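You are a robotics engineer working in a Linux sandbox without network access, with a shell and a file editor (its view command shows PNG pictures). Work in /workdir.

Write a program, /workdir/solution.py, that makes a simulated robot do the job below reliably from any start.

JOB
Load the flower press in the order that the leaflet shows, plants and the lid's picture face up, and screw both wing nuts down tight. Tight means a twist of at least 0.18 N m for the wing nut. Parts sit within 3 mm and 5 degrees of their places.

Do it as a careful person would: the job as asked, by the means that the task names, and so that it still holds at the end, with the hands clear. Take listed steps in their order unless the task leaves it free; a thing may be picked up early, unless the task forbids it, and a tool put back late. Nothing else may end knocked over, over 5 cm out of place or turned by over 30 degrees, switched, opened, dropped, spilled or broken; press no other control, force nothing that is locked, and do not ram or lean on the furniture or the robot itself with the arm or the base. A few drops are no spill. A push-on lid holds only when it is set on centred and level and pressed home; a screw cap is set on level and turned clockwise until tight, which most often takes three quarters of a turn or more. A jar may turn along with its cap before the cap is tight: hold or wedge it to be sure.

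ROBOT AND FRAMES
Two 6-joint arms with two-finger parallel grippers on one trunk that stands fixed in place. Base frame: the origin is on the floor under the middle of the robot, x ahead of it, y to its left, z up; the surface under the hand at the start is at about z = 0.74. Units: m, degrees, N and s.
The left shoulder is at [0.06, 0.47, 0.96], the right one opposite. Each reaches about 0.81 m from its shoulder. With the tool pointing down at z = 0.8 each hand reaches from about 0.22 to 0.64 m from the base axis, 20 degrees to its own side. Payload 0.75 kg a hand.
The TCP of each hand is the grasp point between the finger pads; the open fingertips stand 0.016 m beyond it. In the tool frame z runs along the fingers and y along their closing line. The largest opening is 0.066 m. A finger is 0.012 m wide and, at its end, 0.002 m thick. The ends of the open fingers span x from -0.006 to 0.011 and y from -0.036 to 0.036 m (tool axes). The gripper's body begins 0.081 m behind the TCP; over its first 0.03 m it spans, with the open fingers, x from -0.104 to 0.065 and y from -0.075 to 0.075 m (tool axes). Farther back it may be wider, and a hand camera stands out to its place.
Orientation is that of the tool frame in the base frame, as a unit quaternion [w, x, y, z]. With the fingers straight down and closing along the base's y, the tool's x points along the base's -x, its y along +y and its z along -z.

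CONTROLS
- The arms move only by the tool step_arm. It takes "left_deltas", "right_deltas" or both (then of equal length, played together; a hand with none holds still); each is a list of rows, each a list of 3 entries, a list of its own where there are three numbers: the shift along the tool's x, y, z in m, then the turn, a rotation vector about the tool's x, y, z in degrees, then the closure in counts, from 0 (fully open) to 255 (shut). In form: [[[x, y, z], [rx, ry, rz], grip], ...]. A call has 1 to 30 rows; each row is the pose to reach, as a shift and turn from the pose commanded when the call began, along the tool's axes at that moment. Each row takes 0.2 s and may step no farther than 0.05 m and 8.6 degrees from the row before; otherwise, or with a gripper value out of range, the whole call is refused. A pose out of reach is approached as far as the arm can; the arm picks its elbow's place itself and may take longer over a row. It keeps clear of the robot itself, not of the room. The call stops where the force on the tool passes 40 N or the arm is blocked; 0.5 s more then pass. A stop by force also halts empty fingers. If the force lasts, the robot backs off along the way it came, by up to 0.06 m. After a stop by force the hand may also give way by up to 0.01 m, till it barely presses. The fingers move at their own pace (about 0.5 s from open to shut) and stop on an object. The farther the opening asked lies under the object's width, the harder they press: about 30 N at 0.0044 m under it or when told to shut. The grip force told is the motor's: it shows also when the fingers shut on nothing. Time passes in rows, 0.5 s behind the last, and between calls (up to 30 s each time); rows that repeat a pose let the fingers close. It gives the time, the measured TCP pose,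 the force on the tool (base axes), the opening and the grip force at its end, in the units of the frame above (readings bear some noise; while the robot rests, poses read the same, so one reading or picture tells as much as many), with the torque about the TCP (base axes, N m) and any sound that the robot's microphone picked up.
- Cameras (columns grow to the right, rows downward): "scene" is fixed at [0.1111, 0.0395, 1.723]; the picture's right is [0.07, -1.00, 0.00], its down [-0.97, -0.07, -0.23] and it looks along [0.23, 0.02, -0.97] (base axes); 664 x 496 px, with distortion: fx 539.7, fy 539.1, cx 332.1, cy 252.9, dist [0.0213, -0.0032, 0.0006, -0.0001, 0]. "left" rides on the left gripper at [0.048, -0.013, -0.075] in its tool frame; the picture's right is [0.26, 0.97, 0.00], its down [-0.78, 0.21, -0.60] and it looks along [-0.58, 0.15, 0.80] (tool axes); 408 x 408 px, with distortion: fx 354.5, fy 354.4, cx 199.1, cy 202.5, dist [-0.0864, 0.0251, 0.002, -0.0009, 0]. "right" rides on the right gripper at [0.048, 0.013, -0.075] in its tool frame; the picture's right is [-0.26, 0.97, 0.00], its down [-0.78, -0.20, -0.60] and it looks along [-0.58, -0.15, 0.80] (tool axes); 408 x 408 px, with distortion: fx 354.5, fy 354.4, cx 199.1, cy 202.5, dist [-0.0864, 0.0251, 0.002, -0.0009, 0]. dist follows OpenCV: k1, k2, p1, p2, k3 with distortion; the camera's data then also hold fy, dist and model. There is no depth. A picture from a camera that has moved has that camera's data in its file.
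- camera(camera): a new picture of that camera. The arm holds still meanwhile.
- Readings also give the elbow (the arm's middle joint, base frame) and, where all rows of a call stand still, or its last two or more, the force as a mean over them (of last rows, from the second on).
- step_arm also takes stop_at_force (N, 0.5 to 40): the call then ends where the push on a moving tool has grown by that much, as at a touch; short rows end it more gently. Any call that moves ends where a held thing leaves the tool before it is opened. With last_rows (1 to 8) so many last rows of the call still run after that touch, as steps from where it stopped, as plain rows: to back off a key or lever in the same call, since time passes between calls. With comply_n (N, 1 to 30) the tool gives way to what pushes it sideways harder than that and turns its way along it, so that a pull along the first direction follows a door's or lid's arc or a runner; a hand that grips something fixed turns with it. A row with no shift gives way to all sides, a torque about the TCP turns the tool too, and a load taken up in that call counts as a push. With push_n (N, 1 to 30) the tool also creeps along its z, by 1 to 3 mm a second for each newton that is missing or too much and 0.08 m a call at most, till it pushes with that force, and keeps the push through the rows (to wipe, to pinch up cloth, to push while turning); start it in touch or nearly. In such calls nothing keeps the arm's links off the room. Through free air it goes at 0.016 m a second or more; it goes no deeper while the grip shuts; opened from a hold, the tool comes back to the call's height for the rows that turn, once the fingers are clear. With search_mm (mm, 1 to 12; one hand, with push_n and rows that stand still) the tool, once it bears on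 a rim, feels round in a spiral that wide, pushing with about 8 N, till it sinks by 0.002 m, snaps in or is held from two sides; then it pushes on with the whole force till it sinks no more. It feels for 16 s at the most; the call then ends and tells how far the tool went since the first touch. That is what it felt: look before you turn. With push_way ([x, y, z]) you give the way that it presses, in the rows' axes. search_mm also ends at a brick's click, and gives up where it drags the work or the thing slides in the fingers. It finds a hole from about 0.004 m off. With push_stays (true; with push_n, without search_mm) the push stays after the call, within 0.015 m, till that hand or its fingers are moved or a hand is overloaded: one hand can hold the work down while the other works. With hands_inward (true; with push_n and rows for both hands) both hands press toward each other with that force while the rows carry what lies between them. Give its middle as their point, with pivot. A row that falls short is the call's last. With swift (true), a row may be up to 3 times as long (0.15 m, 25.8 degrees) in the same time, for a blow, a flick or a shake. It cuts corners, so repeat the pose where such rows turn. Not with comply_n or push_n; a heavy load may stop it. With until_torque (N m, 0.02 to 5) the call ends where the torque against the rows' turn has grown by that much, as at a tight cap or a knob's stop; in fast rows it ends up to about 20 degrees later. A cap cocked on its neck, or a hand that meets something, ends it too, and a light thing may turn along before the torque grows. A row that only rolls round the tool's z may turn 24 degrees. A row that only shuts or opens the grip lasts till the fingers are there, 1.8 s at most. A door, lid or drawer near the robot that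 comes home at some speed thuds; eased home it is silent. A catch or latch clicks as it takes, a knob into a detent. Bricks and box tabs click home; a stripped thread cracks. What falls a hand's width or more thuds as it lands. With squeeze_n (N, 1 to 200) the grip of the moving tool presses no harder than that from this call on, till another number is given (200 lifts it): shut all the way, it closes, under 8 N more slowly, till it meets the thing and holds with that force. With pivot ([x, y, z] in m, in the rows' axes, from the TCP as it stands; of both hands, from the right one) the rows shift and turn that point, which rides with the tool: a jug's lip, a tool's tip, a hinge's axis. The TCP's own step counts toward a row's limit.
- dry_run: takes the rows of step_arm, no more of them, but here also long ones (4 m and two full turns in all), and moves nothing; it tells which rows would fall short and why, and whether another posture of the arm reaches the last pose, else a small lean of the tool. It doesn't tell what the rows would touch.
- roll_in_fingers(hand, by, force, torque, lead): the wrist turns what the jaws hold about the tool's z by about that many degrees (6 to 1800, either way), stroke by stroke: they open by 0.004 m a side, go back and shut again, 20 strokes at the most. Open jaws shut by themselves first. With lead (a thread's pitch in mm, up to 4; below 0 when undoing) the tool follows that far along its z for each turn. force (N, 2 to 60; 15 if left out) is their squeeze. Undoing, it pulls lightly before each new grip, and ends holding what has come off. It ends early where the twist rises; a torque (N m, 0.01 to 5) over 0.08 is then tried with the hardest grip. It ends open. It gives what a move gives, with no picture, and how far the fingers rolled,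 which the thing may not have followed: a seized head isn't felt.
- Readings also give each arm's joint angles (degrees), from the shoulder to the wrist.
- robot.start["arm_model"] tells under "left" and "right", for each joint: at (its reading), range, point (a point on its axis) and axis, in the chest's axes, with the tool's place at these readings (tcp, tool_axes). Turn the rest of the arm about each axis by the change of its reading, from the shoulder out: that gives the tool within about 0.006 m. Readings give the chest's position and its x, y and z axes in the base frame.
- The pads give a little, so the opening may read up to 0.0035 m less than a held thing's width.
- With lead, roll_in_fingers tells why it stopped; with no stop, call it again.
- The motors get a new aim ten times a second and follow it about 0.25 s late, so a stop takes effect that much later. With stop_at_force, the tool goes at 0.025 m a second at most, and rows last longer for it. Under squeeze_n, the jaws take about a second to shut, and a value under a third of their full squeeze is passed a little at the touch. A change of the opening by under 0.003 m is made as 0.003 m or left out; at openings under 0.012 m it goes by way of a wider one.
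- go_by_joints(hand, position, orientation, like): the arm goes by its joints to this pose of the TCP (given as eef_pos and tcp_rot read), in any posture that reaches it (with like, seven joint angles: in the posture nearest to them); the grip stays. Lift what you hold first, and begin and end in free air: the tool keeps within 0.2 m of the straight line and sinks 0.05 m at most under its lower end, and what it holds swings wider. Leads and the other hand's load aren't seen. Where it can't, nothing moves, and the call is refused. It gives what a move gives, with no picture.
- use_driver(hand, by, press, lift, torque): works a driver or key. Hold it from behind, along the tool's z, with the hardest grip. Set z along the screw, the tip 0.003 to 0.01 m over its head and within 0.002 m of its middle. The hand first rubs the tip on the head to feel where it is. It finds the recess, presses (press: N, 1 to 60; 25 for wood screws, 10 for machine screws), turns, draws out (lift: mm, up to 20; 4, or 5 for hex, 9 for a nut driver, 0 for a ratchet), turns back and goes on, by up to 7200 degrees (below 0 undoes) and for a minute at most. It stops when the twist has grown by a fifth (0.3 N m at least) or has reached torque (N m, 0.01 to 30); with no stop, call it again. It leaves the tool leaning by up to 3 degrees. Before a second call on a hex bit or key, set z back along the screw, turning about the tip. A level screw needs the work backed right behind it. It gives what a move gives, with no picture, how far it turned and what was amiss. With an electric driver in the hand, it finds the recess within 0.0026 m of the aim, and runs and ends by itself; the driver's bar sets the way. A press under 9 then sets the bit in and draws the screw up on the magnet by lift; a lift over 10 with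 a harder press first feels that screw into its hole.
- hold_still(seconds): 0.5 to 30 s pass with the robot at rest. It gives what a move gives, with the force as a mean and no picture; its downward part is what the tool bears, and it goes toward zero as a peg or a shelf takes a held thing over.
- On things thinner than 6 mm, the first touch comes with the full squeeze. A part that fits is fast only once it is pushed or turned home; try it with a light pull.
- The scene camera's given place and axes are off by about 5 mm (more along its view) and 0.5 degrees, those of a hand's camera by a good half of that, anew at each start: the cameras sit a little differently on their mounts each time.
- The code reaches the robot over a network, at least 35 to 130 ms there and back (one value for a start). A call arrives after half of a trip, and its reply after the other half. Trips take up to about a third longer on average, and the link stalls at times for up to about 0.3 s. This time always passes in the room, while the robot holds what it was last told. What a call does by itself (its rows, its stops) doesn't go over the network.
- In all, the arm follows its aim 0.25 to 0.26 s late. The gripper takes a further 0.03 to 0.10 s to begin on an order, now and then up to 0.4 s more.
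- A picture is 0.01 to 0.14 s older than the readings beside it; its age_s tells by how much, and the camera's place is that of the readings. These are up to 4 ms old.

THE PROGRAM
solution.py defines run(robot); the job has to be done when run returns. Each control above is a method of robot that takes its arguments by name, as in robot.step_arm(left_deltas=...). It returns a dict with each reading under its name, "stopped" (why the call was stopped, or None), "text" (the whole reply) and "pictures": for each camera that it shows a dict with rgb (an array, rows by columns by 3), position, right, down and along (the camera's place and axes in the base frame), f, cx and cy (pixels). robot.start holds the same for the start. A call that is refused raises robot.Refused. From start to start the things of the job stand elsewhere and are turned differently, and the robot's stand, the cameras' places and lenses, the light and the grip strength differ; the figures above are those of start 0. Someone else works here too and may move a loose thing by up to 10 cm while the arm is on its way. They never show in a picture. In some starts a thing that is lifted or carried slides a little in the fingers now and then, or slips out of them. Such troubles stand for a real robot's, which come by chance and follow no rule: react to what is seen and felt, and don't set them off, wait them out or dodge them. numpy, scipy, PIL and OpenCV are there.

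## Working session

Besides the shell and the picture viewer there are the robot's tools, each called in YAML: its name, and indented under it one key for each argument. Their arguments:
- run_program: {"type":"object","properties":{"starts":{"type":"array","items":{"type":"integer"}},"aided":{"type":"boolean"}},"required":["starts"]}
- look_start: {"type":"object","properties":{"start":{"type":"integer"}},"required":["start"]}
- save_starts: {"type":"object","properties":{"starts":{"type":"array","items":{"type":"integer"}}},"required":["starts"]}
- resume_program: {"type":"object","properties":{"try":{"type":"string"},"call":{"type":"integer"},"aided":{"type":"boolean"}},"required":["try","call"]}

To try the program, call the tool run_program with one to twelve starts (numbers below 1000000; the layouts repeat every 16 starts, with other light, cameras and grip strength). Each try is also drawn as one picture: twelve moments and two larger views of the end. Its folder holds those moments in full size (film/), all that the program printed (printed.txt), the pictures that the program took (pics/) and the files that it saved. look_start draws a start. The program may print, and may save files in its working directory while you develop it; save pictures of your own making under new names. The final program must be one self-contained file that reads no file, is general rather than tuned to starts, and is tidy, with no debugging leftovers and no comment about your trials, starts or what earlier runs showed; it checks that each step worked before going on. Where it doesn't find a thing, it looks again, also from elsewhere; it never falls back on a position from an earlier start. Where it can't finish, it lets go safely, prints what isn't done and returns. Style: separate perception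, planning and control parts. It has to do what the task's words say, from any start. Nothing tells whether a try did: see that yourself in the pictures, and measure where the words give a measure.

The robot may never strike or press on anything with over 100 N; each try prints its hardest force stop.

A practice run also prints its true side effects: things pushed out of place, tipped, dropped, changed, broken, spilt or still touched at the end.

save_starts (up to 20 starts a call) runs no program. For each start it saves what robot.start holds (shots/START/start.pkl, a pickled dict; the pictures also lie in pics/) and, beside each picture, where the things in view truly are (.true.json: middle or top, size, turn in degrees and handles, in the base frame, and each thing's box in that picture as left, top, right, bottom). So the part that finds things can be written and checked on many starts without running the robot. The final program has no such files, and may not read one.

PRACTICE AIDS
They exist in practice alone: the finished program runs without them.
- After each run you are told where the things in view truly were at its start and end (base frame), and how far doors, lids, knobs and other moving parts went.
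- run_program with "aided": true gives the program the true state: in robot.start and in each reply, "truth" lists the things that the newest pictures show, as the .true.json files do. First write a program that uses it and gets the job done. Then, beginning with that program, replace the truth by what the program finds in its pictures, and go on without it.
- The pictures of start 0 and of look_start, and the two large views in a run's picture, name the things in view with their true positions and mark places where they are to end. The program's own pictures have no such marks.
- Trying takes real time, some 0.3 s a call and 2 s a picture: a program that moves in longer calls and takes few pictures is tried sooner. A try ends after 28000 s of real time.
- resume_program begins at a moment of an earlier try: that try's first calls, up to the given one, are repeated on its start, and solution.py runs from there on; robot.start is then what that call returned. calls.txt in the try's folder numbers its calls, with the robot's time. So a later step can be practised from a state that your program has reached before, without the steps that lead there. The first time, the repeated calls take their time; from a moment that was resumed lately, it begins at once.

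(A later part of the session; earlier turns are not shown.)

```bash
cd /workdir; cat src/90_job.py
```

```text
# ======================================================================================================
# The job
# ======================================================================================================

PITCH = 0.001
SNUG = 0.15  # the twist beyond that of free running, in N m, at which a nut has come down
TIGHT = 0.20  # and that which it is seen to bear at least; the job asks for 0.18
HOLD_DOWN, HOLD_FAST = 12, 24  # the push on the lid, in N, that keeps the press from turning along at these twists
TIP_DRAG = 0.007  # the twist that the fingertips take on the lid, for each N of that push
FIRST_TURN = 225 * DEG  # in which the thread takes
LAST_WIND = -150 * DEG  # where a stroke ends
AWKWARD = 4.5  # the cost of a grip from which on a hand-over by way of a lay-by is considered
PATIENCE = 6  # so many mishaps are borne without any progress, and four times as many in all


class Job(Worker):
    """Loads the press and closes it, one checked step at a time."""

    def __init__(self, robot):
        super().__init__(robot)
        self.examined, self.checked, self.idle_twists = set(), False, [0.05]
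        self.slide_misses = [np.zeros(2)]

    def left_to_do(self):
        """What is not done yet, in the leaflet's order."""
        scene = self.scene
        steps = ["put on the %s" % kind for kind in LEAFLET_ORDER[len(scene.stack):]]
        steps += ["tighten the %s wing nut" % SIDES[bolt] for bolt in (0, 1) if not self.is_tight(bolt)]
        steps += ["put the press back in its place"] * bool(scene.board and not self.press_in_place())
        return steps + ["check that the wing nuts hold"] * (not self.checked)

    def is_tight(self, bolt):
        return bool(self.scene.tight) and self.scene.nut_on(bolt) in self.scene.tight

    def press_in_place(self):
        """Whether the press stands at its place on the board. Each slide that has missed it widens the leeway."""
        off, leeway = inverse(self.scene.kit()) @ self.scene.base.pose(), 1 + 0.25 * len(self.slide_misses)
        return np.linalg.norm(off[:2, 3]) < leeway * 1.1 * MM and abs(heading(off)) < leeway * DEG

    def work(self):
        """Go on until all is done. After a mishap: let go, look around afresh, and carry on from there."""
        mishaps = []
        while len(mishaps) < 4 * PATIENCE and mishaps[-PATIENCE:] != [self.left_to_do()] * PATIENCE:
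            try:
                self.examined.clear()
                self.survey(scatter=0.04 * bool(mishaps))
                for _ in range(40):
                    if not self.left_to_do():
                        return
                    self.step()
                raise Trouble("the work does not get on")
            except Exception as trouble:  # whatever has gone wrong, the hands have to let go safely
                print("Trying again, as", trouble)
                mishaps.append(self.left_to_do())
                self.recover()

    def step(self):
        if len(self.scene.stack) < len(LEAFLET_ORDER):
            self.step_plates()
        elif len(self.scene.tight) < 2:
            self.step_nuts()
        elif not self.press_in_place():
            self.return_press()
        else:
            self.check_nuts()

    # ---------------------------------------------------------------------------------------------- plates

    def step_plates(self):
        """Load the next plate, or clear the way for it, or move it to where it is easier to load from."""
        scene, kind = self.scene, LEAFLET_ORDER[len(self.scene.stack)]
        on_press = intruders(scene, BASE, scene.top().pose())
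        if on_press and on_press[-1].kind == kind and scene.seat(on_press[-1]):
            return None
        plates = [plate for plate in on_press or scene.loose(kind) if plate.kind == kind]
        free = [plate for plate in plates if not intruders(scene, plate.shape, plate.pose())]
        grips = {plate: plan_load(scene, plate) for plate in free}
        costs = {plate: grip.cost if grip else UNLOADABLE for plate, grip in grips.items()}
        plate = min(free, key=costs.get, default=None)
        if plate and costs[plate] > AWKWARD and self.put_aside(plate, costs[plate]):
            return self.survey()
        if plate and grips[plate]:
            return self.load(grips[plate], plate)
        in_the_way = [thing for plate in plates for thing in intruders(scene, plate.shape, plate.pose(), 0.015)]
        askew = [plate for plate in scene.loose(*PLATES) if not on_rest(scene, plate)]
        for thing in on_press + in_the_way + sorted(askew, key=lambda plate: -plate.pose()[2, 3]):
            if self.put_aside(thing):
                return self.survey()
        raise Trouble("the %s is %s" % (kind, "out of reach" if plates else "not to be seen"))

    def put_aside(self, thing, limit=np.inf):
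        """Move a thing to a free place. Tells whether there is a way to do so that costs less than a limit."""
        if thing.kind == "nut":
            self.examine(thing)
            return self.move_nut(thing, SIDES[0])
        grip = None if intruders(self.scene, thing.shape, thing.pose()) else plan_put_aside(self.scene, thing)
        if not grip or grip.cost >= limit:
            return False
        self.take(thing, grip)
        self.set_down(thing, grip)
        return True

    def load(self, grip, plate):
        """Thread a plate onto the bolts and leave it on the stack."""
        scene, arm, cameras = self.scene, self.arms[grip.side], [OTHER[grip.side], grip.side]
        seat, fall = inverse(scene.base.pose()) @ grip.goal, BOLT_Z - BASE_Z - scene.stack_height()
        self.take(plate, grip)
        depth = self.thread(plate, grip, raised(seat, fall))
        room_for_fingers = max(-apply(grip.tool, FINGERTIP)[2] - plate.shape.thickness + 0.003, 0.002)
        arm.slide(min(room_for_fingers - fall + depth, 0) * UP, 0.003)
        self.let_go(grip)
        plate.put(scene.base.pose() @ seat, SEATED, scene.base)
        arm.rise()
        self.watch(cameras, {plate: STILL, scene.base: NUDGE})
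        if not scene.seat(plate):
            raise Trouble("the %s does not lie flat on the stack" % plate.kind)

    # ------------------------------------------------------------------------------------------------ nuts

    def step_nuts(self):
        """Stand the loose nuts up; then put them on, one by one; then tighten them."""
        scene, side = self.scene, turning_side(self.scene)
        for nut in scene.loose("nut"):
            if nut not in self.examined:
                self.examined.add(nut)
                return self.examine(nut)
        bare = [bolt for bolt in (0, 1) if not scene.nut_on(bolt)]
        if len(scene.loose("nut")) < len(bare):
            raise Trouble("a wing nut is not to be seen")
        for nut in scene.loose("nut"):
            if not plan_nut_pick(scene, nut, side):
                if not self.move_nut(nut, side):
                    raise Trouble("a wing nut is out of reach")
                return None
        bolts = bare or [bolt for bolt in (0, 1) if not self.is_tight(bolt)]
        bolt = min(bolts, key=self.strayed)
        if self.strayed(bolt):
            return self.slide_press(plan_turning_place(scene, bolt))
        if bolt in bare:
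            self.start_nut(scene.loose("nut")[0], bolt, side)
        return self.screw_down(bolt, side, 1.6 * MM if bolt in bare else -np.inf)

    def strayed(self, bolt):
        """Whether the press stands badly for work on a bolt: out of reach, askew, or close to the rests."""
        scene = self.scene
        now, planned = scene.base.pose(), scene.kit() @ plan_turning_place(scene, bolt)
        on_board = inverse(scene.kit()) @ now
        return (out_of_bounds(scene, bolt, now) > max(out_of_bounds(scene, bolt, planned) + 0.008, 0.003)
                or abs(heading(on_board)) > 12 * DEG or abs(on_board[1, 3]) > LANE + 0.008)

    def move_nut(self, nut, turner):
        """One pick and place toward having a nut upright for the hand that is to turn it. Tells if there is one."""
        grip = plan_nut_move(self.scene, nut, turner)
        if grip:
            self.take(nut, grip)
            room = Room(self.scene, grip.side, other_arm=False)
            goals = upright_goals(room, turner, 28) if slant(grip.goal) < 45 * DEG else [(0, grip.goal)]
            goals = [(cost + fall / MM, raised(goal, fall)) for cost, goal in goals for fall in (0, 1.5 * MM, 4 * MM)]
            grip = next(set_downs(room, [Grip(grip.side, inverse(nut.local()), None, grip.width)], goals), None)
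            if not grip:
                raise Trouble("a wing nut has turned in the fingers")
            self.set_down(nut, grip)
            self.examined.discard(nut)
        return bool(grip)

    def start_nut(self, nut, bolt, side):
        """Put a nut on its bolt, and turn it under a light push until the thread has taken."""
        scene, arm, grip = self.scene, self.arms[side], plan_nut_pick(self.scene, nut, side)
        self.take(nut, grip)
        self.lower_onto_bolts(nut, grip, plan_nut_start(scene, nut, bolt, side), np.zeros((1, 3)), 0.002)
        self.park(OTHER[side])
        arm.swing(raised(turned(arm.hand.pose(), FIRST_TURN), -PITCH / 2), 4 * DEG, sink=0.004)
        self.check_hold(grip)
        pose = nut.pose()
        self.let_go(grip)
        scene.drag_press(nut, bolt, pose)

    def grip_hub(self, nut, bolt, side):
        """Set the fingertips on the lid, with the wrist wound back, and shut them on the hub of a nut."""
        scene, arm, grip = self.scene, self.arms[side], plan_wound_grip(self.scene, nut, side)
        if np.linalg.norm(apply(arm.hand.pose(), FINGERTIP) - nut.pose()[:3, 3]) > 0.015:
            self.reach_for(nut, grip)
        else:
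            lead = plan_lead(scene, bolt, side)
            arm.swing(lead @ nut.pose() @ grip.tool, 7 * DEG)
            scene.follow_nut(nut, bolt, self.rig.view(side))
            error = twist_to(lead @ nut.pose() @ grip.tool, arm.hand.pose())
            if np.linalg.norm(error[:2]) > 1.5 * MM or abs(error[5]) > 6 * DEG:
                arm.settle(lead @ nut.pose() @ grip.tool, 1.5 * MM)
        arm.set_gap(grip.width + 0.006)
        arm.press_down(HOLD_DOWN)
        self.clasp(grip, SQUEEZE["hardest"])
        return grip

    def screw_down(self, bolt, side, play):
        """Turn a nut down stroke by stroke, until it is tight or has only some play left under it."""
        scene, arm, nut = self.scene, self.arms[side], self.scene.nut_on(bolt)
        for _ in range(18):
            grip = self.grip_hub(nut, bolt, side)
            wind, tight = arm.wind(), self.stroke(arm)
            self.check_hold(grip)
            pose = arm.hand.pose() @ inverse(grip.tool)
            pose[2, 3] = nut.pose()[2, 3] - PITCH * (wind - arm.wind()) / (2 * np.pi)
            scene.drag_press(nut, bolt, pose)
            self.let_go(grip, 0.006)
            arm.move(raised(arm.hand.pose(), 0.005), 0.003)
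            arm.set_gap(WINGS_WIDTH + 0.016)
            if tight or scene.play_under(nut) < play:
                break
        else:
            raise Trouble("the nut does not get tight")
        arm.rise()
        arm.set_gap(OPEN_GAP)
        self.review_press(side)
        scene.mount(nut, bolt, pose)
        if tight:
            scene.tight[nut] = heading(nut.local())

    def stroke(self, arm):
        """Turn the held nut as far as the wrist goes. Tells whether it has got tight."""
        while self.run_down(arm):
            if self.tighten(arm):
                return True
        return False

    def resistance(self, arm):
        """The twist that the held nut bears: what is read, less the drag of the wrist and of the fingertips."""
        return arm.twist() - TIP_DRAG * arm.push() - np.median(self.idle_twists)

    def run_down(self, arm):
        """Turn the held nut up to the end of a stroke. Tells whether it has resisted before that."""
        try:
            while self.resistance(arm) < SNUG:
                if arm.wind() < LAST_WIND + 4 * DEG:
                    self.idle_twists.append(arm.twist() - TIP_DRAG * arm.push())
                    return False
                arm.bear_on(HOLD_DOWN, min(arm.wind() - LAST_WIND, 65 * DEG), until_torque=SNUG)
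        except Stopped:
            pass
        return True

    def tighten(self, arm):
        """Turn the held nut by small steps, pushing ever harder. Tells whether it has got tight or runs on freely."""
        arm.press_down(HOLD_FAST)
        twists = [0.0]
        while min(twists[-2:]) < TIGHT and (len(twists) < 5 or max(twists[-2:]) > SNUG / 2):
            if len(twists) > 12:
                raise Trouble("the press turns along with the nut")
            arm.bear_on(HOLD_FAST + 0.6 * len(twists), np.clip(4 * (1.3 - twists[-1] / TIGHT), 0.5, 4) * DEG)
            twists.append(self.resistance(arm))
        arm.play([arm.slack()])
        return min(twists[-2:]) >= TIGHT

    def check_nuts(self):
        """Look whether both nuts are down on the lid, and have not turned back since they were tightened."""
        scene = self.scene
        for nut in list(scene.tight):
            was = scene.tight.pop(nut)
            self.examine(nut)
            if nut.holder is not scene.base or scene.play_under(nut) > 3 * MM:
                raise Trouble("a wing nut binds before it is down")
            if abs(wrapped(heading(nut.local()) - was, np.pi)) < 14 * DEG:
                scene.tight[nut] = was
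        self.checked = len(scene.tight) == 2

    def slide_press(self, place):
        """Take the press by its lid and slide it toward a place in the kit's frame, straightening it first."""
        scene, lid = self.scene, self.scene.stack[-1]
        grip = plan_slide(scene, scene.kit() @ place)
        if not grip:
            raise Trouble("the press is out of reach")
        arm = self.arms[grip.side]
        self.reach_for(lid, grip)
        self.clasp(grip, SQUEEZE["lid"])
        x, y = apply(inverse(scene.kit()), scene.base.pose()[:3, 3])[:2]
        straight, end = scene.kit() @ shift(x, np.clip(y, -LANE, LANE)), grip.goal @ inverse(lid.local())
        tool = inverse(scene.base.pose()) @ arm.hand.pose()
        for pose in (straight, end):
            arm.move(raised(pose @ tool, MM), 0.005)
            scene.move_press(arm.hand.pose() @ inverse(tool), 3)
        arm.settle(end @ tool, 0.8 * MM)
        scene.move_press(arm.hand.pose() @ inverse(tool), 2)
        self.let_go(grip)
        arm.rise()
        self.review_press(grip.side)

    def return_press(self):
        """Slide the press back to its place, aiming past it by what earlier slides have missed."""
        aim = -np.mean(self.slide_misses, 0)
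        self.slide_press(shift(*aim))
        miss = (inverse(self.scene.kit()) @ self.scene.base.pose())[:2, 3] - aim
        self.slide_misses.append(np.clip(miss, -0.004, 0.004))
        self.checked = False


def run(robot):
    job = Job(robot)
    job.work()
    do_what_can_be_done(*[functools.partial(job.park, side) for side in SIDES])
    left = job.left_to_do()
    print("Not done: %s." % "; ".join(left) if left else "The press is loaded and both wing nuts are tight.")
```

```bash
cd /workdir; cat src/70_control.py src/80_skills.py
```

```text
# ======================================================================================================
# Control: moving soft arms, and taking pictures
# ======================================================================================================

class Arm:
    """Drives one arm so that its readings come to wanted values, in spite of sag and friction."""

    FRICTION = np.array([0.25, 0.7, 0.45, 0.15, 0.2, 0.25]) * DEG
    SAG = np.array([0, -0.146, -0.18, 0, 0, 0]) * DEG  # for each N m of load
    ROWS = 24

    def __init__(self, rig, side):
        self.rig, self.side, self.hand = rig, side, rig.scene.hands[side]
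        self.kinematics = self.hand.kinematics
        self.closure, self.bias = 0, np.zeros(6)
        self.command = self.slack()

    def _lead(self, q, way):
        return self.SAG * self.kinematics.load(q) + self.FRICTION * way + self.bias

    def slack(self):
        """The command under which the arm stays where it is, and presses on nothing."""
        return self.kinematics.forward(self.hand.q + self._lead(self.hand.q, 0))

    def send(self, poses, **options):
        """One call through these commanded poses. Tells whether the arm could take them."""
        steps = [inverse(self.command) @ pose for pose in poses]
        rows = [[step[:3, 3].round(6).tolist(), np.degrees(rotation_vector(step[:3, :3])).round(4).tolist(),
                 self.closure] for step in steps]
        reply = self.rig.call("step_arm", **{self.side + "_deltas": rows}, **options)
        self.command, reached = poses[-1], "out of reach" not in reply["text"]
        if reply["stopped"] or not reached:
            self.bias = np.zeros(6)
            self.command = self.slack()
        if reply["stopped"]:
            raise Stopped("the %s arm was %s" % (self.side, reply["stopped"]))
        return reached

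    def play(self, poses, **options):
        """Go through commanded poses, with steps put in where they lie far apart, and come to rest."""
        rows, before = [], self.command
        for pose in poses:
            step = twist_to(pose, before)
            count = int(max(np.linalg.norm(step[:3]) / 0.045, np.linalg.norm(step[3:]) / (8 * DEG))) + 1
            rows += [nudged(before, step * i / count) for i in range(1, count + 1)]
            before = pose
        rows.append(before)
        for first in range(0, len(rows), self.ROWS):
            if not self.send(rows[first:first + self.ROWS], **options):
                raise Trouble("the %s arm fell short of a pose" % self.side)

    def follow(self, path, learn=True):
        """Go through postures, and learn from where the arm comes to rest.

        A joint that has to turn is led by its friction; one that has not is left slack, so that it sticks.
        """
        poses, before, way = [], self.hand.q, np.zeros(6)
        for q in path:
            way = np.clip(way + (q - before) / (0.02 * DEG), -1, 1)
            poses.append(self.kinematics.forward(q + self._lead(q, way)))
            before = q
        self.play(poses)
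        if learn:
            short = np.clip(before - self.hand.q, -3 * DEG, 3 * DEG)
            self.bias += np.where(np.abs(short) > self.FRICTION, 0.8, 0.45) * short

    def sweep(self, stops):
        """Go to postures in turn, with all joints turning evenly."""
        path, start = [], self.hand.q
        for end in stops:
            length = np.linalg.norm(self.kinematics.forward(end)[:3, 3] - self.kinematics.forward(start)[:3, 3])
            path += list(between(start, end, eased(2 + max(length / 0.025, np.linalg.norm(end - start) / (5 * DEG)))))
            start = end
        self.follow(path)

    def travel(self, goal):
        """Go to a posture by a free way."""
        way = Room(self.rig.scene, self.side).route(goal)
        if not way:
            raise Trouble("there is no free way for the %s arm" % self.side)
        self.sweep(way)

    def postures(self, tools):
        path = [self.hand.posture(tool, margin=-1.0) for tool in tools]
        if any(q is None for q in path):
            raise Trouble("the %s arm cannot reach" % self.side)
        return path

    def go_to(self, tool):
        """Take the tool to a true pose by a free way."""
        self.travel(self.postures([tool])[0])

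    def move(self, tool, pace=0.008):
        """Take the tool straight to a true pose, by about pace metres a row."""
        start = self.hand.pose()
        step = twist_to(tool, start)
        count = 1 + max(np.linalg.norm(step[:3]) / pace, np.linalg.norm(step[3:]) / (4 * DEG))
        self.follow(self.postures([nudged(start, step * share) for share in eased(count)]))

    def settle(self, tool, within=1.2 * MM):
        """Go slowly to a true pose nearby, and again while friction, and no touch, leaves the tool short of it."""
        for _ in range(4):
            self.move(tool, 0.003)
            error = twist_to(tool, self.hand.pose())
            if np.linalg.norm(error[:3]) < within and np.linalg.norm(error[3:]) < 2 * DEG:
                return
            if self.push() > 14:
                self.bias = np.zeros(6)
                return self.play([self.slack()])

    def rise(self, height=0.05):
        """Take the tool up, and toward the shoulder as far as its reach asks for that."""
        tool = self.hand.pose()
        inward = unit((self.kinematics.shoulder - tool[:3, 3]) * [1, 1, 0])
        goals = [frame(origin=height * (UP + share * inward)) @ tool for share in (0, 0.1, 0.3, 0.6)]
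        self.move(next((goal for goal in goals if self.hand.posture(goal, margin=-0.5) is not None), goals[-1]))

    def wind(self):
        return self.kinematics.wind(self.hand.q)

    def swing(self, end, rate, sink=0.0):
        """Roll the tool about the upright through the fingertips to a true pose, told to stand lower by sink."""
        start = self.hand.pose()
        angle = self.wind() - self.kinematics.wind(self.postures([end])[0])
        step, count = twist_to(turned(end, -angle), start), int(abs(angle) / rate) + 1
        shares = np.r_[np.arange(1, count + 1) / count, 1]
        self.follow(self.postures([raised(turned(nudged(start, step * share), angle * share), -sink)
                                   for share in shares]), learn=False)

    def bear_on(self, push, angle=0.0, **options):
        """Push down toward a force, and roll clockwise by an angle about the upright through the fingertips.

        Only changes are added to the command, so that the push is kept up in spite of the joints' friction.
        """
        q, start = self.hand.q, self.hand.pose()
        lean = self.SAG * self.kinematics.jacobian(q)[2] * 0.7 * (push - self.push())
        lead, count = self.kinematics.posture(self.command) - q + lean, int(angle / (4 * DEG)) + 1
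        path = self.postures([turned(start, angle * share) for share in np.arange(1, count + 1) / count])
        self.play([self.kinematics.forward(q + lead) for q in path + path[-1:]], **options)

    def press_down(self, push):
        """Feel down to the work, until the push is near a force."""
        for _ in range(5):
            if self.push() < push - 4:
                self.bear_on(push)

    def push(self):
        return self.rig.reply[self.side + "_ft_force"][2]

    def twist(self):
        """The torque with which the work resists a clockwise turn, the wrist's friction included."""
        return self.rig.reply[self.side + "_ft_torque"][2]

    def as_commanded(self, twist):
        """The change of the command that truly moves the tool by this twist."""
        q = self.hand.q
        true = self.kinematics.jacobian(self.hand.true_joints(q))
        return self.kinematics.jacobian(q) @ np.linalg.solve(true, twist)

    def slide(self, offset, pace=0.004, **options):
        """Shift the command without turning it, which disturbs the arm least."""
        step = np.r_[self.as_commanded(np.r_[offset, 0, 0, 0])[:3], 0, 0, 0]
        self.play([nudged(self.command, step * share) for share in eased(1 + np.linalg.norm(offset) / pace)], **options)

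    def way_down(self, tool=None):
        """The step for each unit of height on the line along which the tool is lowered, and the directions out from
        the shoulder and across. The line slants, so that every big joint has to turn and none of them sticks."""
        outward = unit(((self.command if tool is None else tool)[:3, 3] - self.kinematics.shoulder) * [1, 1, 0])
        return UP - 0.3 * outward, outward, np.cross(UP, outward)

    def off_aim(self, misses):
        """How badly some points miss their places, as a share of what friction lets be expected."""
        line, outward, across = self.way_down()
        level = misses - np.outer(misses[:, 2], line)
        return max(np.hypot(level @ outward / 0.75, level @ across / 0.5).max(), np.abs(misses[:, 2]).max() / 1.7) / MM

    def home_in(self, tool, points):
        """Come down the slanted line onto a true pose, until some points of the tool frame stand at their places.

        Friction leaves the joints the same way behind after the same approach, so each approach corrects the last.
        """
        line, _, across = self.way_down()
        approach = [0.020 * line + aside * across for aside in (0.007, 0.007, 0.002)]
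        approach += [height * line for height in np.linspace(0.020, 0, 6)]
        for attempt in range(8):
            error = twist_to(tool, self.hand.pose())
            misses = apply(tool, points) - apply(self.hand.pose(), points)
            if attempt and self.off_aim(misses) < 0.7 + 0.1 * attempt:
                return
            askew = self.off_aim(misses - misses.mean(0)) > 0.65 or np.linalg.norm(error[3:]) > 1.5 * DEG
            change = self.as_commanded(error) if askew else self.as_commanded(np.r_[misses.mean(0), 0, 0, 0])
            change *= np.repeat([1, askew], 3) * (1.0 if np.abs(misses).max() > 1.5 * MM else 0.6)
            start, goal = raised(self.command, 0.012), nudged(self.command, change)
            if askew:
                self.play([start, raised(goal, 0.016)])
            self.play([raised(goal, 0.016) if askew else start] + [frame(origin=offset) @ goal for offset in approach])

    def set_gap(self, gap, squeeze=200):
        """Open or shut the fingers; with a gap of 0 they hold what they meet with this force."""
        self.closure = int(np.clip(round((OPEN_GAP - gap) / (0.2615 * MM)), 0, 255))
        self.send([self.command] * 3, squeeze_n=squeeze)


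def eased(count):
    """Shares of a way, for about that many rows that start and end gently."""
    shares = np.arange(1, int(count) + 1) / int(count)
    return shares * shares * (3 - 2 * shares)


class Rig:
    """The robot: passes calls on and keeps the scene's hands in step with the readings."""

    def __init__(self, robot):
        self.robot, self.scene, self.reply = robot, Scene(robot.start), robot.start
        self.arms = {side: Arm(self, side) for side in SIDES}

    def call(self, name, **arguments):
        try:
            self.reply = getattr(self.robot, name)(**arguments)
        except self.robot.Refused as refusal:
            raise Trouble("%s was refused: %s" % (name, refusal))
        for side, hand in self.scene.hands.items():
            hand.moved_to(hand.kinematics.read(self.reply, side), self.reply[side + "_finger_gap"])
        return self.reply

    def view(self, name):
        return View(self.robot.camera(camera=name)["pictures"][name], self.scene.cameras[name])

    def look(self, name, **options):
        return self.scene.register(self.view(name), **options)


# ======================================================================================================
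# Control II: skills, each of which looks whether it has worked
# ======================================================================================================

SQUEEZE = {"card": 7, "pansy": 4, "fern": 4, "lid": 30, "nut": 15, "hardest": 200}  # N
NUDGE = spread((1.5, 1.5, 0.05), (0.05, 0.05, 0.8))  # how far a lying thing may move unseen
SLIP = spread(1.2, 2)  # a held one
BOARD_SHIFT = spread((3, 3, 0), (0, 0, 0.7))  # and the board, under work on the press
STILL = np.zeros(6)
HOVER = 0.0035  # how high over the bolts' tips a thing is aimed
AIMS = np.array([(0, 0), (0, 0), (0, -0.7), (0, 0.7), (-0.7, 0), (0.7, 0)]) * MM  # and how far off them, in turn
EMPTY = 0.003  # the gap under which shut fingers hold nothing


def do_what_can_be_done(*steps):
    for step in steps:
        try:
            step()
        except Trouble as trouble:
            print("While clearing the hands:", trouble)


class Worker:
    """Looks around, and takes things up and puts them down."""

    def __init__(self, robot):
        self.rig = Rig(robot)
        self.scene, self.arms = self.rig.scene, self.rig.arms
        self.origins = {}  # for each hand that holds something, the tool's pose at which it may let go

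    def watch(self, cameras, doubts):
        self.scene.follow([self.rig.view(name) for name in cameras], doubts)

    def park(self, side):
        goal = parking_posture(self.scene, side)
        if np.abs(goal - self.arms[side].hand.q).max() > 4 * DEG:
            self.arms[side].travel(goal)

    def face(self, side, points, distances, elevations, liking=None):
        """Bring a hand's camera to a place from which it sees some points. Tells whether there is such a place."""
        way = way_to_view(Room(self.scene, side), points, distances, elevations, liking)
        if way:
            self.arms[side].sweep(way)
        return bool(way)

    def find_kit(self):
        """Look for the kit from the scene camera, and else from the hands."""
        for camera in ("scene",) + SIDES:
            if camera in SIDES:
                self.face(camera, ring(0.3, 12, BOARD_Z) + [*WORK_MIDDLE, 0], (0.45, 0.5, 0.55), (55, 65, 75))
            view = self.rig.view(camera)
            if self.scene.find_kit(view):
                self.scene.find_resting_plates(self.scene.sight(view))
            if camera in SIDES:
                self.park(camera)
            if self.scene.board:
                return
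        raise Trouble("the flower press is not to be seen")

    def survey(self, scatter=0.0):
        """Find everything afresh, from several places; scatter shifts these places at random."""
        scene, sights = self.scene, []

        def look(camera):
            view, board = self.rig.view(camera), scene.board.pose()
            fit = scene.register(view)
            if camera == "scene" and not (fit and fit.verdict(scene.board)) and scene.find_kit(view):
                fit = scene.register(view, without=scene.press() + scene.pieces)
            for sight in sights:
                sight.shift(scene.board.pose() @ inverse(board))
            if fit or not scene.vague(view.camera):
                sights.append(scene.sight(view))

        for side in SIDES:
            self.park(side)
        if not scene.board:
            self.find_kit()
        scene.board.loosen(BOARD_SHIFT)
        look("scene")
        for side in SIDES:
            for points, distances, elevations in survey_views(scene, side, scatter):
                if self.face(side, points, distances, elevations):
                    look(side)
            self.park(side)
        if not scene.find_press(sights):
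            raise Trouble("the press is not to be seen")
        if len(scene.stack) < len(LEAFLET_ORDER):
            scene.find_plates(sights)
        scene.find_nuts(sights)

    def examine(self, nut):
        """Look at a nut closely, from two sides."""
        spot = apply(nut.pose(), NUT.middle)
        side = min(SIDES, key=lambda side: self.scene.hands[side].distance(spot))
        self.park(OTHER[side])
        sights = []

        def apart(camera):
            return sum(-0.5 * abs(np.arccos(camera[:3, 2] @ sight.to_camera[2, :3] * 0.999) - 0.8) for sight in sights)

        for elevations in ((35, 45), (45, 60, 75)):
            if (self.face(side, spot + ring(0.02, 8), (0.17, 0.21, 0.26), elevations, apart)
                    or self.face(side, spot + ring(0.02, 8), (0.3, 0.36), (35, 50, 65), apart)):
                view = self.rig.view(side)
                self.scene.register(view, without=[nut])
                sights.append(self.scene.sight(view))
        self.scene.examine_nut(nut, sights)
        self.rig.look(side)

    def review_press(self, side):
        """Stand back and find the press again, which may have turned or slid."""
        scene = self.scene
        self.face(side, apply(scene.base.pose(), BASE.rim), (0.26, 0.32, 0.38), (45, 60))
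        views = [self.rig.view(camera) for camera in ("scene", side)]
        scene.board.loosen(BOARD_SHIFT)
        for view in views:
            scene.register(view, without=scene.press())
        if not scene.find_press([scene.sight(view) for view in views]):
            raise Trouble("the press is not where it was")

    def reach_for(self, thing, grip):
        """Bring the open fingers around a thing, looking at it on the way down."""
        arm, moving = self.arms[grip.side], self.scene.base if thing.holder else thing
        self.park(OTHER[grip.side])
        arm.go_to(raised(thing.pose() @ grip.tool, 0.045))
        arm.set_gap(min(grip.width + LEEWAY, OPEN_GAP))
        self.watch([grip.side, "scene"], {moving: NUDGE})
        arm.move(raised(thing.pose() @ grip.tool, 0.020))
        self.watch([grip.side], {moving: 0.3 * NUDGE})
        arm.move(raised(thing.pose() @ grip.tool, 0.005), 0.004)
        arm.settle(thing.pose() @ grip.tool)
        self.rig.look(grip.side)

    def clasp(self, grip, squeeze):
        self.arms[grip.side].set_gap(0, squeeze)
        self.check_hold(grip)

    def check_hold(self, grip):
        if abs(self.arms[grip.side].hand.gap - grip.width) > 0.004:
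            raise Trouble("the %s hand does not hold what it should" % grip.side)

    def look_at_load(self, thing, grip):
        """See how a held thing sits in the fingers; where glare hides a plate from the hand, from above."""
        self.check_hold(grip)
        try:
            self.watch([grip.side], {thing: SLIP})
        except Trouble:
            if thing.kind == "nut":
                raise
            self.watch(["scene"], {thing: SLIP})

    def let_go(self, grip, room=0.016):
        self.arms[grip.side].set_gap(min(grip.width + room, OPEN_GAP))
        self.origins.pop(grip.side, None)

    def take(self, thing, grip):
        """Lift a loose thing, and see how it sits in the fingers."""
        arm = self.arms[grip.side]
        self.reach_for(thing, grip)
        self.origins[grip.side] = arm.hand.pose()
        self.clasp(grip, SQUEEZE[thing.kind])
        thing.put(thing.pose(), spread(2, 6) if thing.kind == "nut" else spread(1.5, 2), arm.hand)
        self.rig.look(grip.side)
        arm.rise(0.045)
        self.look_at_load(thing, grip)

    def set_down(self, thing, grip):
        """Lower a held thing until it touches the floor at its goal, and leave it there."""
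        arm = self.arms[grip.side]
        arm.go_to(raised(grip.goal @ inverse(thing.local()), 0.04))
        self.look_at_load(thing, grip)
        tool = raised(grip.goal @ inverse(thing.local()), MM)
        arm.move(raised(tool, 0.008))
        arm.settle(tool, 2 * MM)
        self.let_go(grip)
        thing.put(grip.goal, spread(3, 10) if thing.kind == "nut" else spread((2, 2, 0.3), (0.3, 0.2, 1.5)))
        arm.rise()
        arm.set_gap(OPEN_GAP)

    def hold_over_bolts(self, thing, grip, place, bores):
        """Bring the bores of a held thing to just above the bolts, on the line down, while the other hand watches.

        The place is the thing's pose in the base's frame when it is level with the bolts' tips.
        """
        scene, arm, cameras = self.scene, self.arms[grip.side], [grip.side, OTHER[grip.side]]

        def tool(height):
            level = scene.base.pose() @ place @ inverse(thing.local())
            line, outward, _ = arm.way_down(level)
            return frame(origin=height * line - 0.3 * MM * outward) @ level

        if np.linalg.norm((tool(0) - arm.hand.pose())[:3, 3]) > 0.035:
            arm.go_to(tool(0.024))
            if not self.face(cameras[1], *watching_view(thing, scene.base.pose() @ place)):
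                raise Trouble("the bolts cannot be watched")
        self.check_hold(grip)
        self.watch(cameras, {scene.base: NUDGE, thing: SLIP})
        arm.move(tool(HOVER + 0.003), 0.005)
        for attempt in range(6):
            arm.home_in(tool(HOVER), apply(thing.local(), bores))
            self.watch(cameras, {thing: 0.25 * SLIP})
            misses = apply(thing.pose(), bores) - apply(tool(HOVER) @ thing.local(), bores)
            if arm.off_aim(misses) < 1.15 + 0.15 * attempt:
                return
        raise Trouble("the %s does not come to rest over the bolts" % thing.kind)

    def offsets(self, thing, place, bores):
        """Where the bores of a held thing stand, in the base's frame, from where they stand with it at a place."""
        return apply(inverse(self.scene.base.pose()) @ thing.pose(), bores) - apply(place, bores)

    def lower_onto_bolts(self, thing, grip, place, bores, depth):
        """Lower the bores of a held thing by a depth over the bolts' tips.

        It may catch on them, so after a mishap it is let go there, and not carried off.
        """
        arm = self.arms[grip.side]
        self.hold_over_bolts(thing, grip, place, bores)
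        self.origins.pop(grip.side)
        arm.slide(-(depth + self.offsets(thing, place, bores)[:, 2].mean()) * arm.way_down()[0], 0.003)

    def thread(self, plate, grip, place):
        """Lower a held plate, again and again until it is seen to have gone onto the bolts. Tells how far it has."""
        arm, origin = self.arms[grip.side], self.origins[grip.side]
        for x, y in AIMS:
            self.lower_onto_bolts(plate, grip, shift(x, y) @ place, HOLES, 0.004)
            self.watch([grip.side, OTHER[grip.side]], {plate: SLIP, self.scene.base: 0.4 * NUDGE})
            offsets = self.offsets(plate, place, HOLES)
            if offsets[:, 2].max() < -1.2 * MM and np.abs(offsets[:, :2]).max() < 2.2 * MM:
                return -offsets[:, 2].mean()
            arm.play([frame(origin=0.008 * arm.way_down()[0]) @ raised(arm.command, rise) for rise in (0, 0.012)])
            self.origins[grip.side] = origin
        raise Trouble("the %s does not go onto the bolts" % plate.kind)

    def put_back(self, arm):
        """Take what a hand still holds back to where it came from."""
        origin = self.origins.pop(arm.side, None)
        if origin is not None and arm.hand.gap > EMPTY and np.linalg.norm((origin - arm.hand.pose())[:3, 3]) > 0.008:
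            do_what_can_be_done(arm.rise, lambda: arm.go_to(raised(origin, 0.04)),
                                lambda: arm.move(raised(origin, 0.002), 0.004))

    def recover(self):
        """Put back whatever is in the hands, open them and take them up. Empty fingers stay shut till they are up."""
        for arm in self.arms.values():
            self.put_back(arm)
            opened = arm.hand.gap + 0.016 if arm.hand.gap > EMPTY else 0.0
            do_what_can_be_done(lambda: arm.set_gap(opened), arm.rise, lambda: arm.set_gap(OPEN_GAP))
            self.scene.pieces = [thing for thing in self.scene.pieces if thing.holder is not arm.hand]
```

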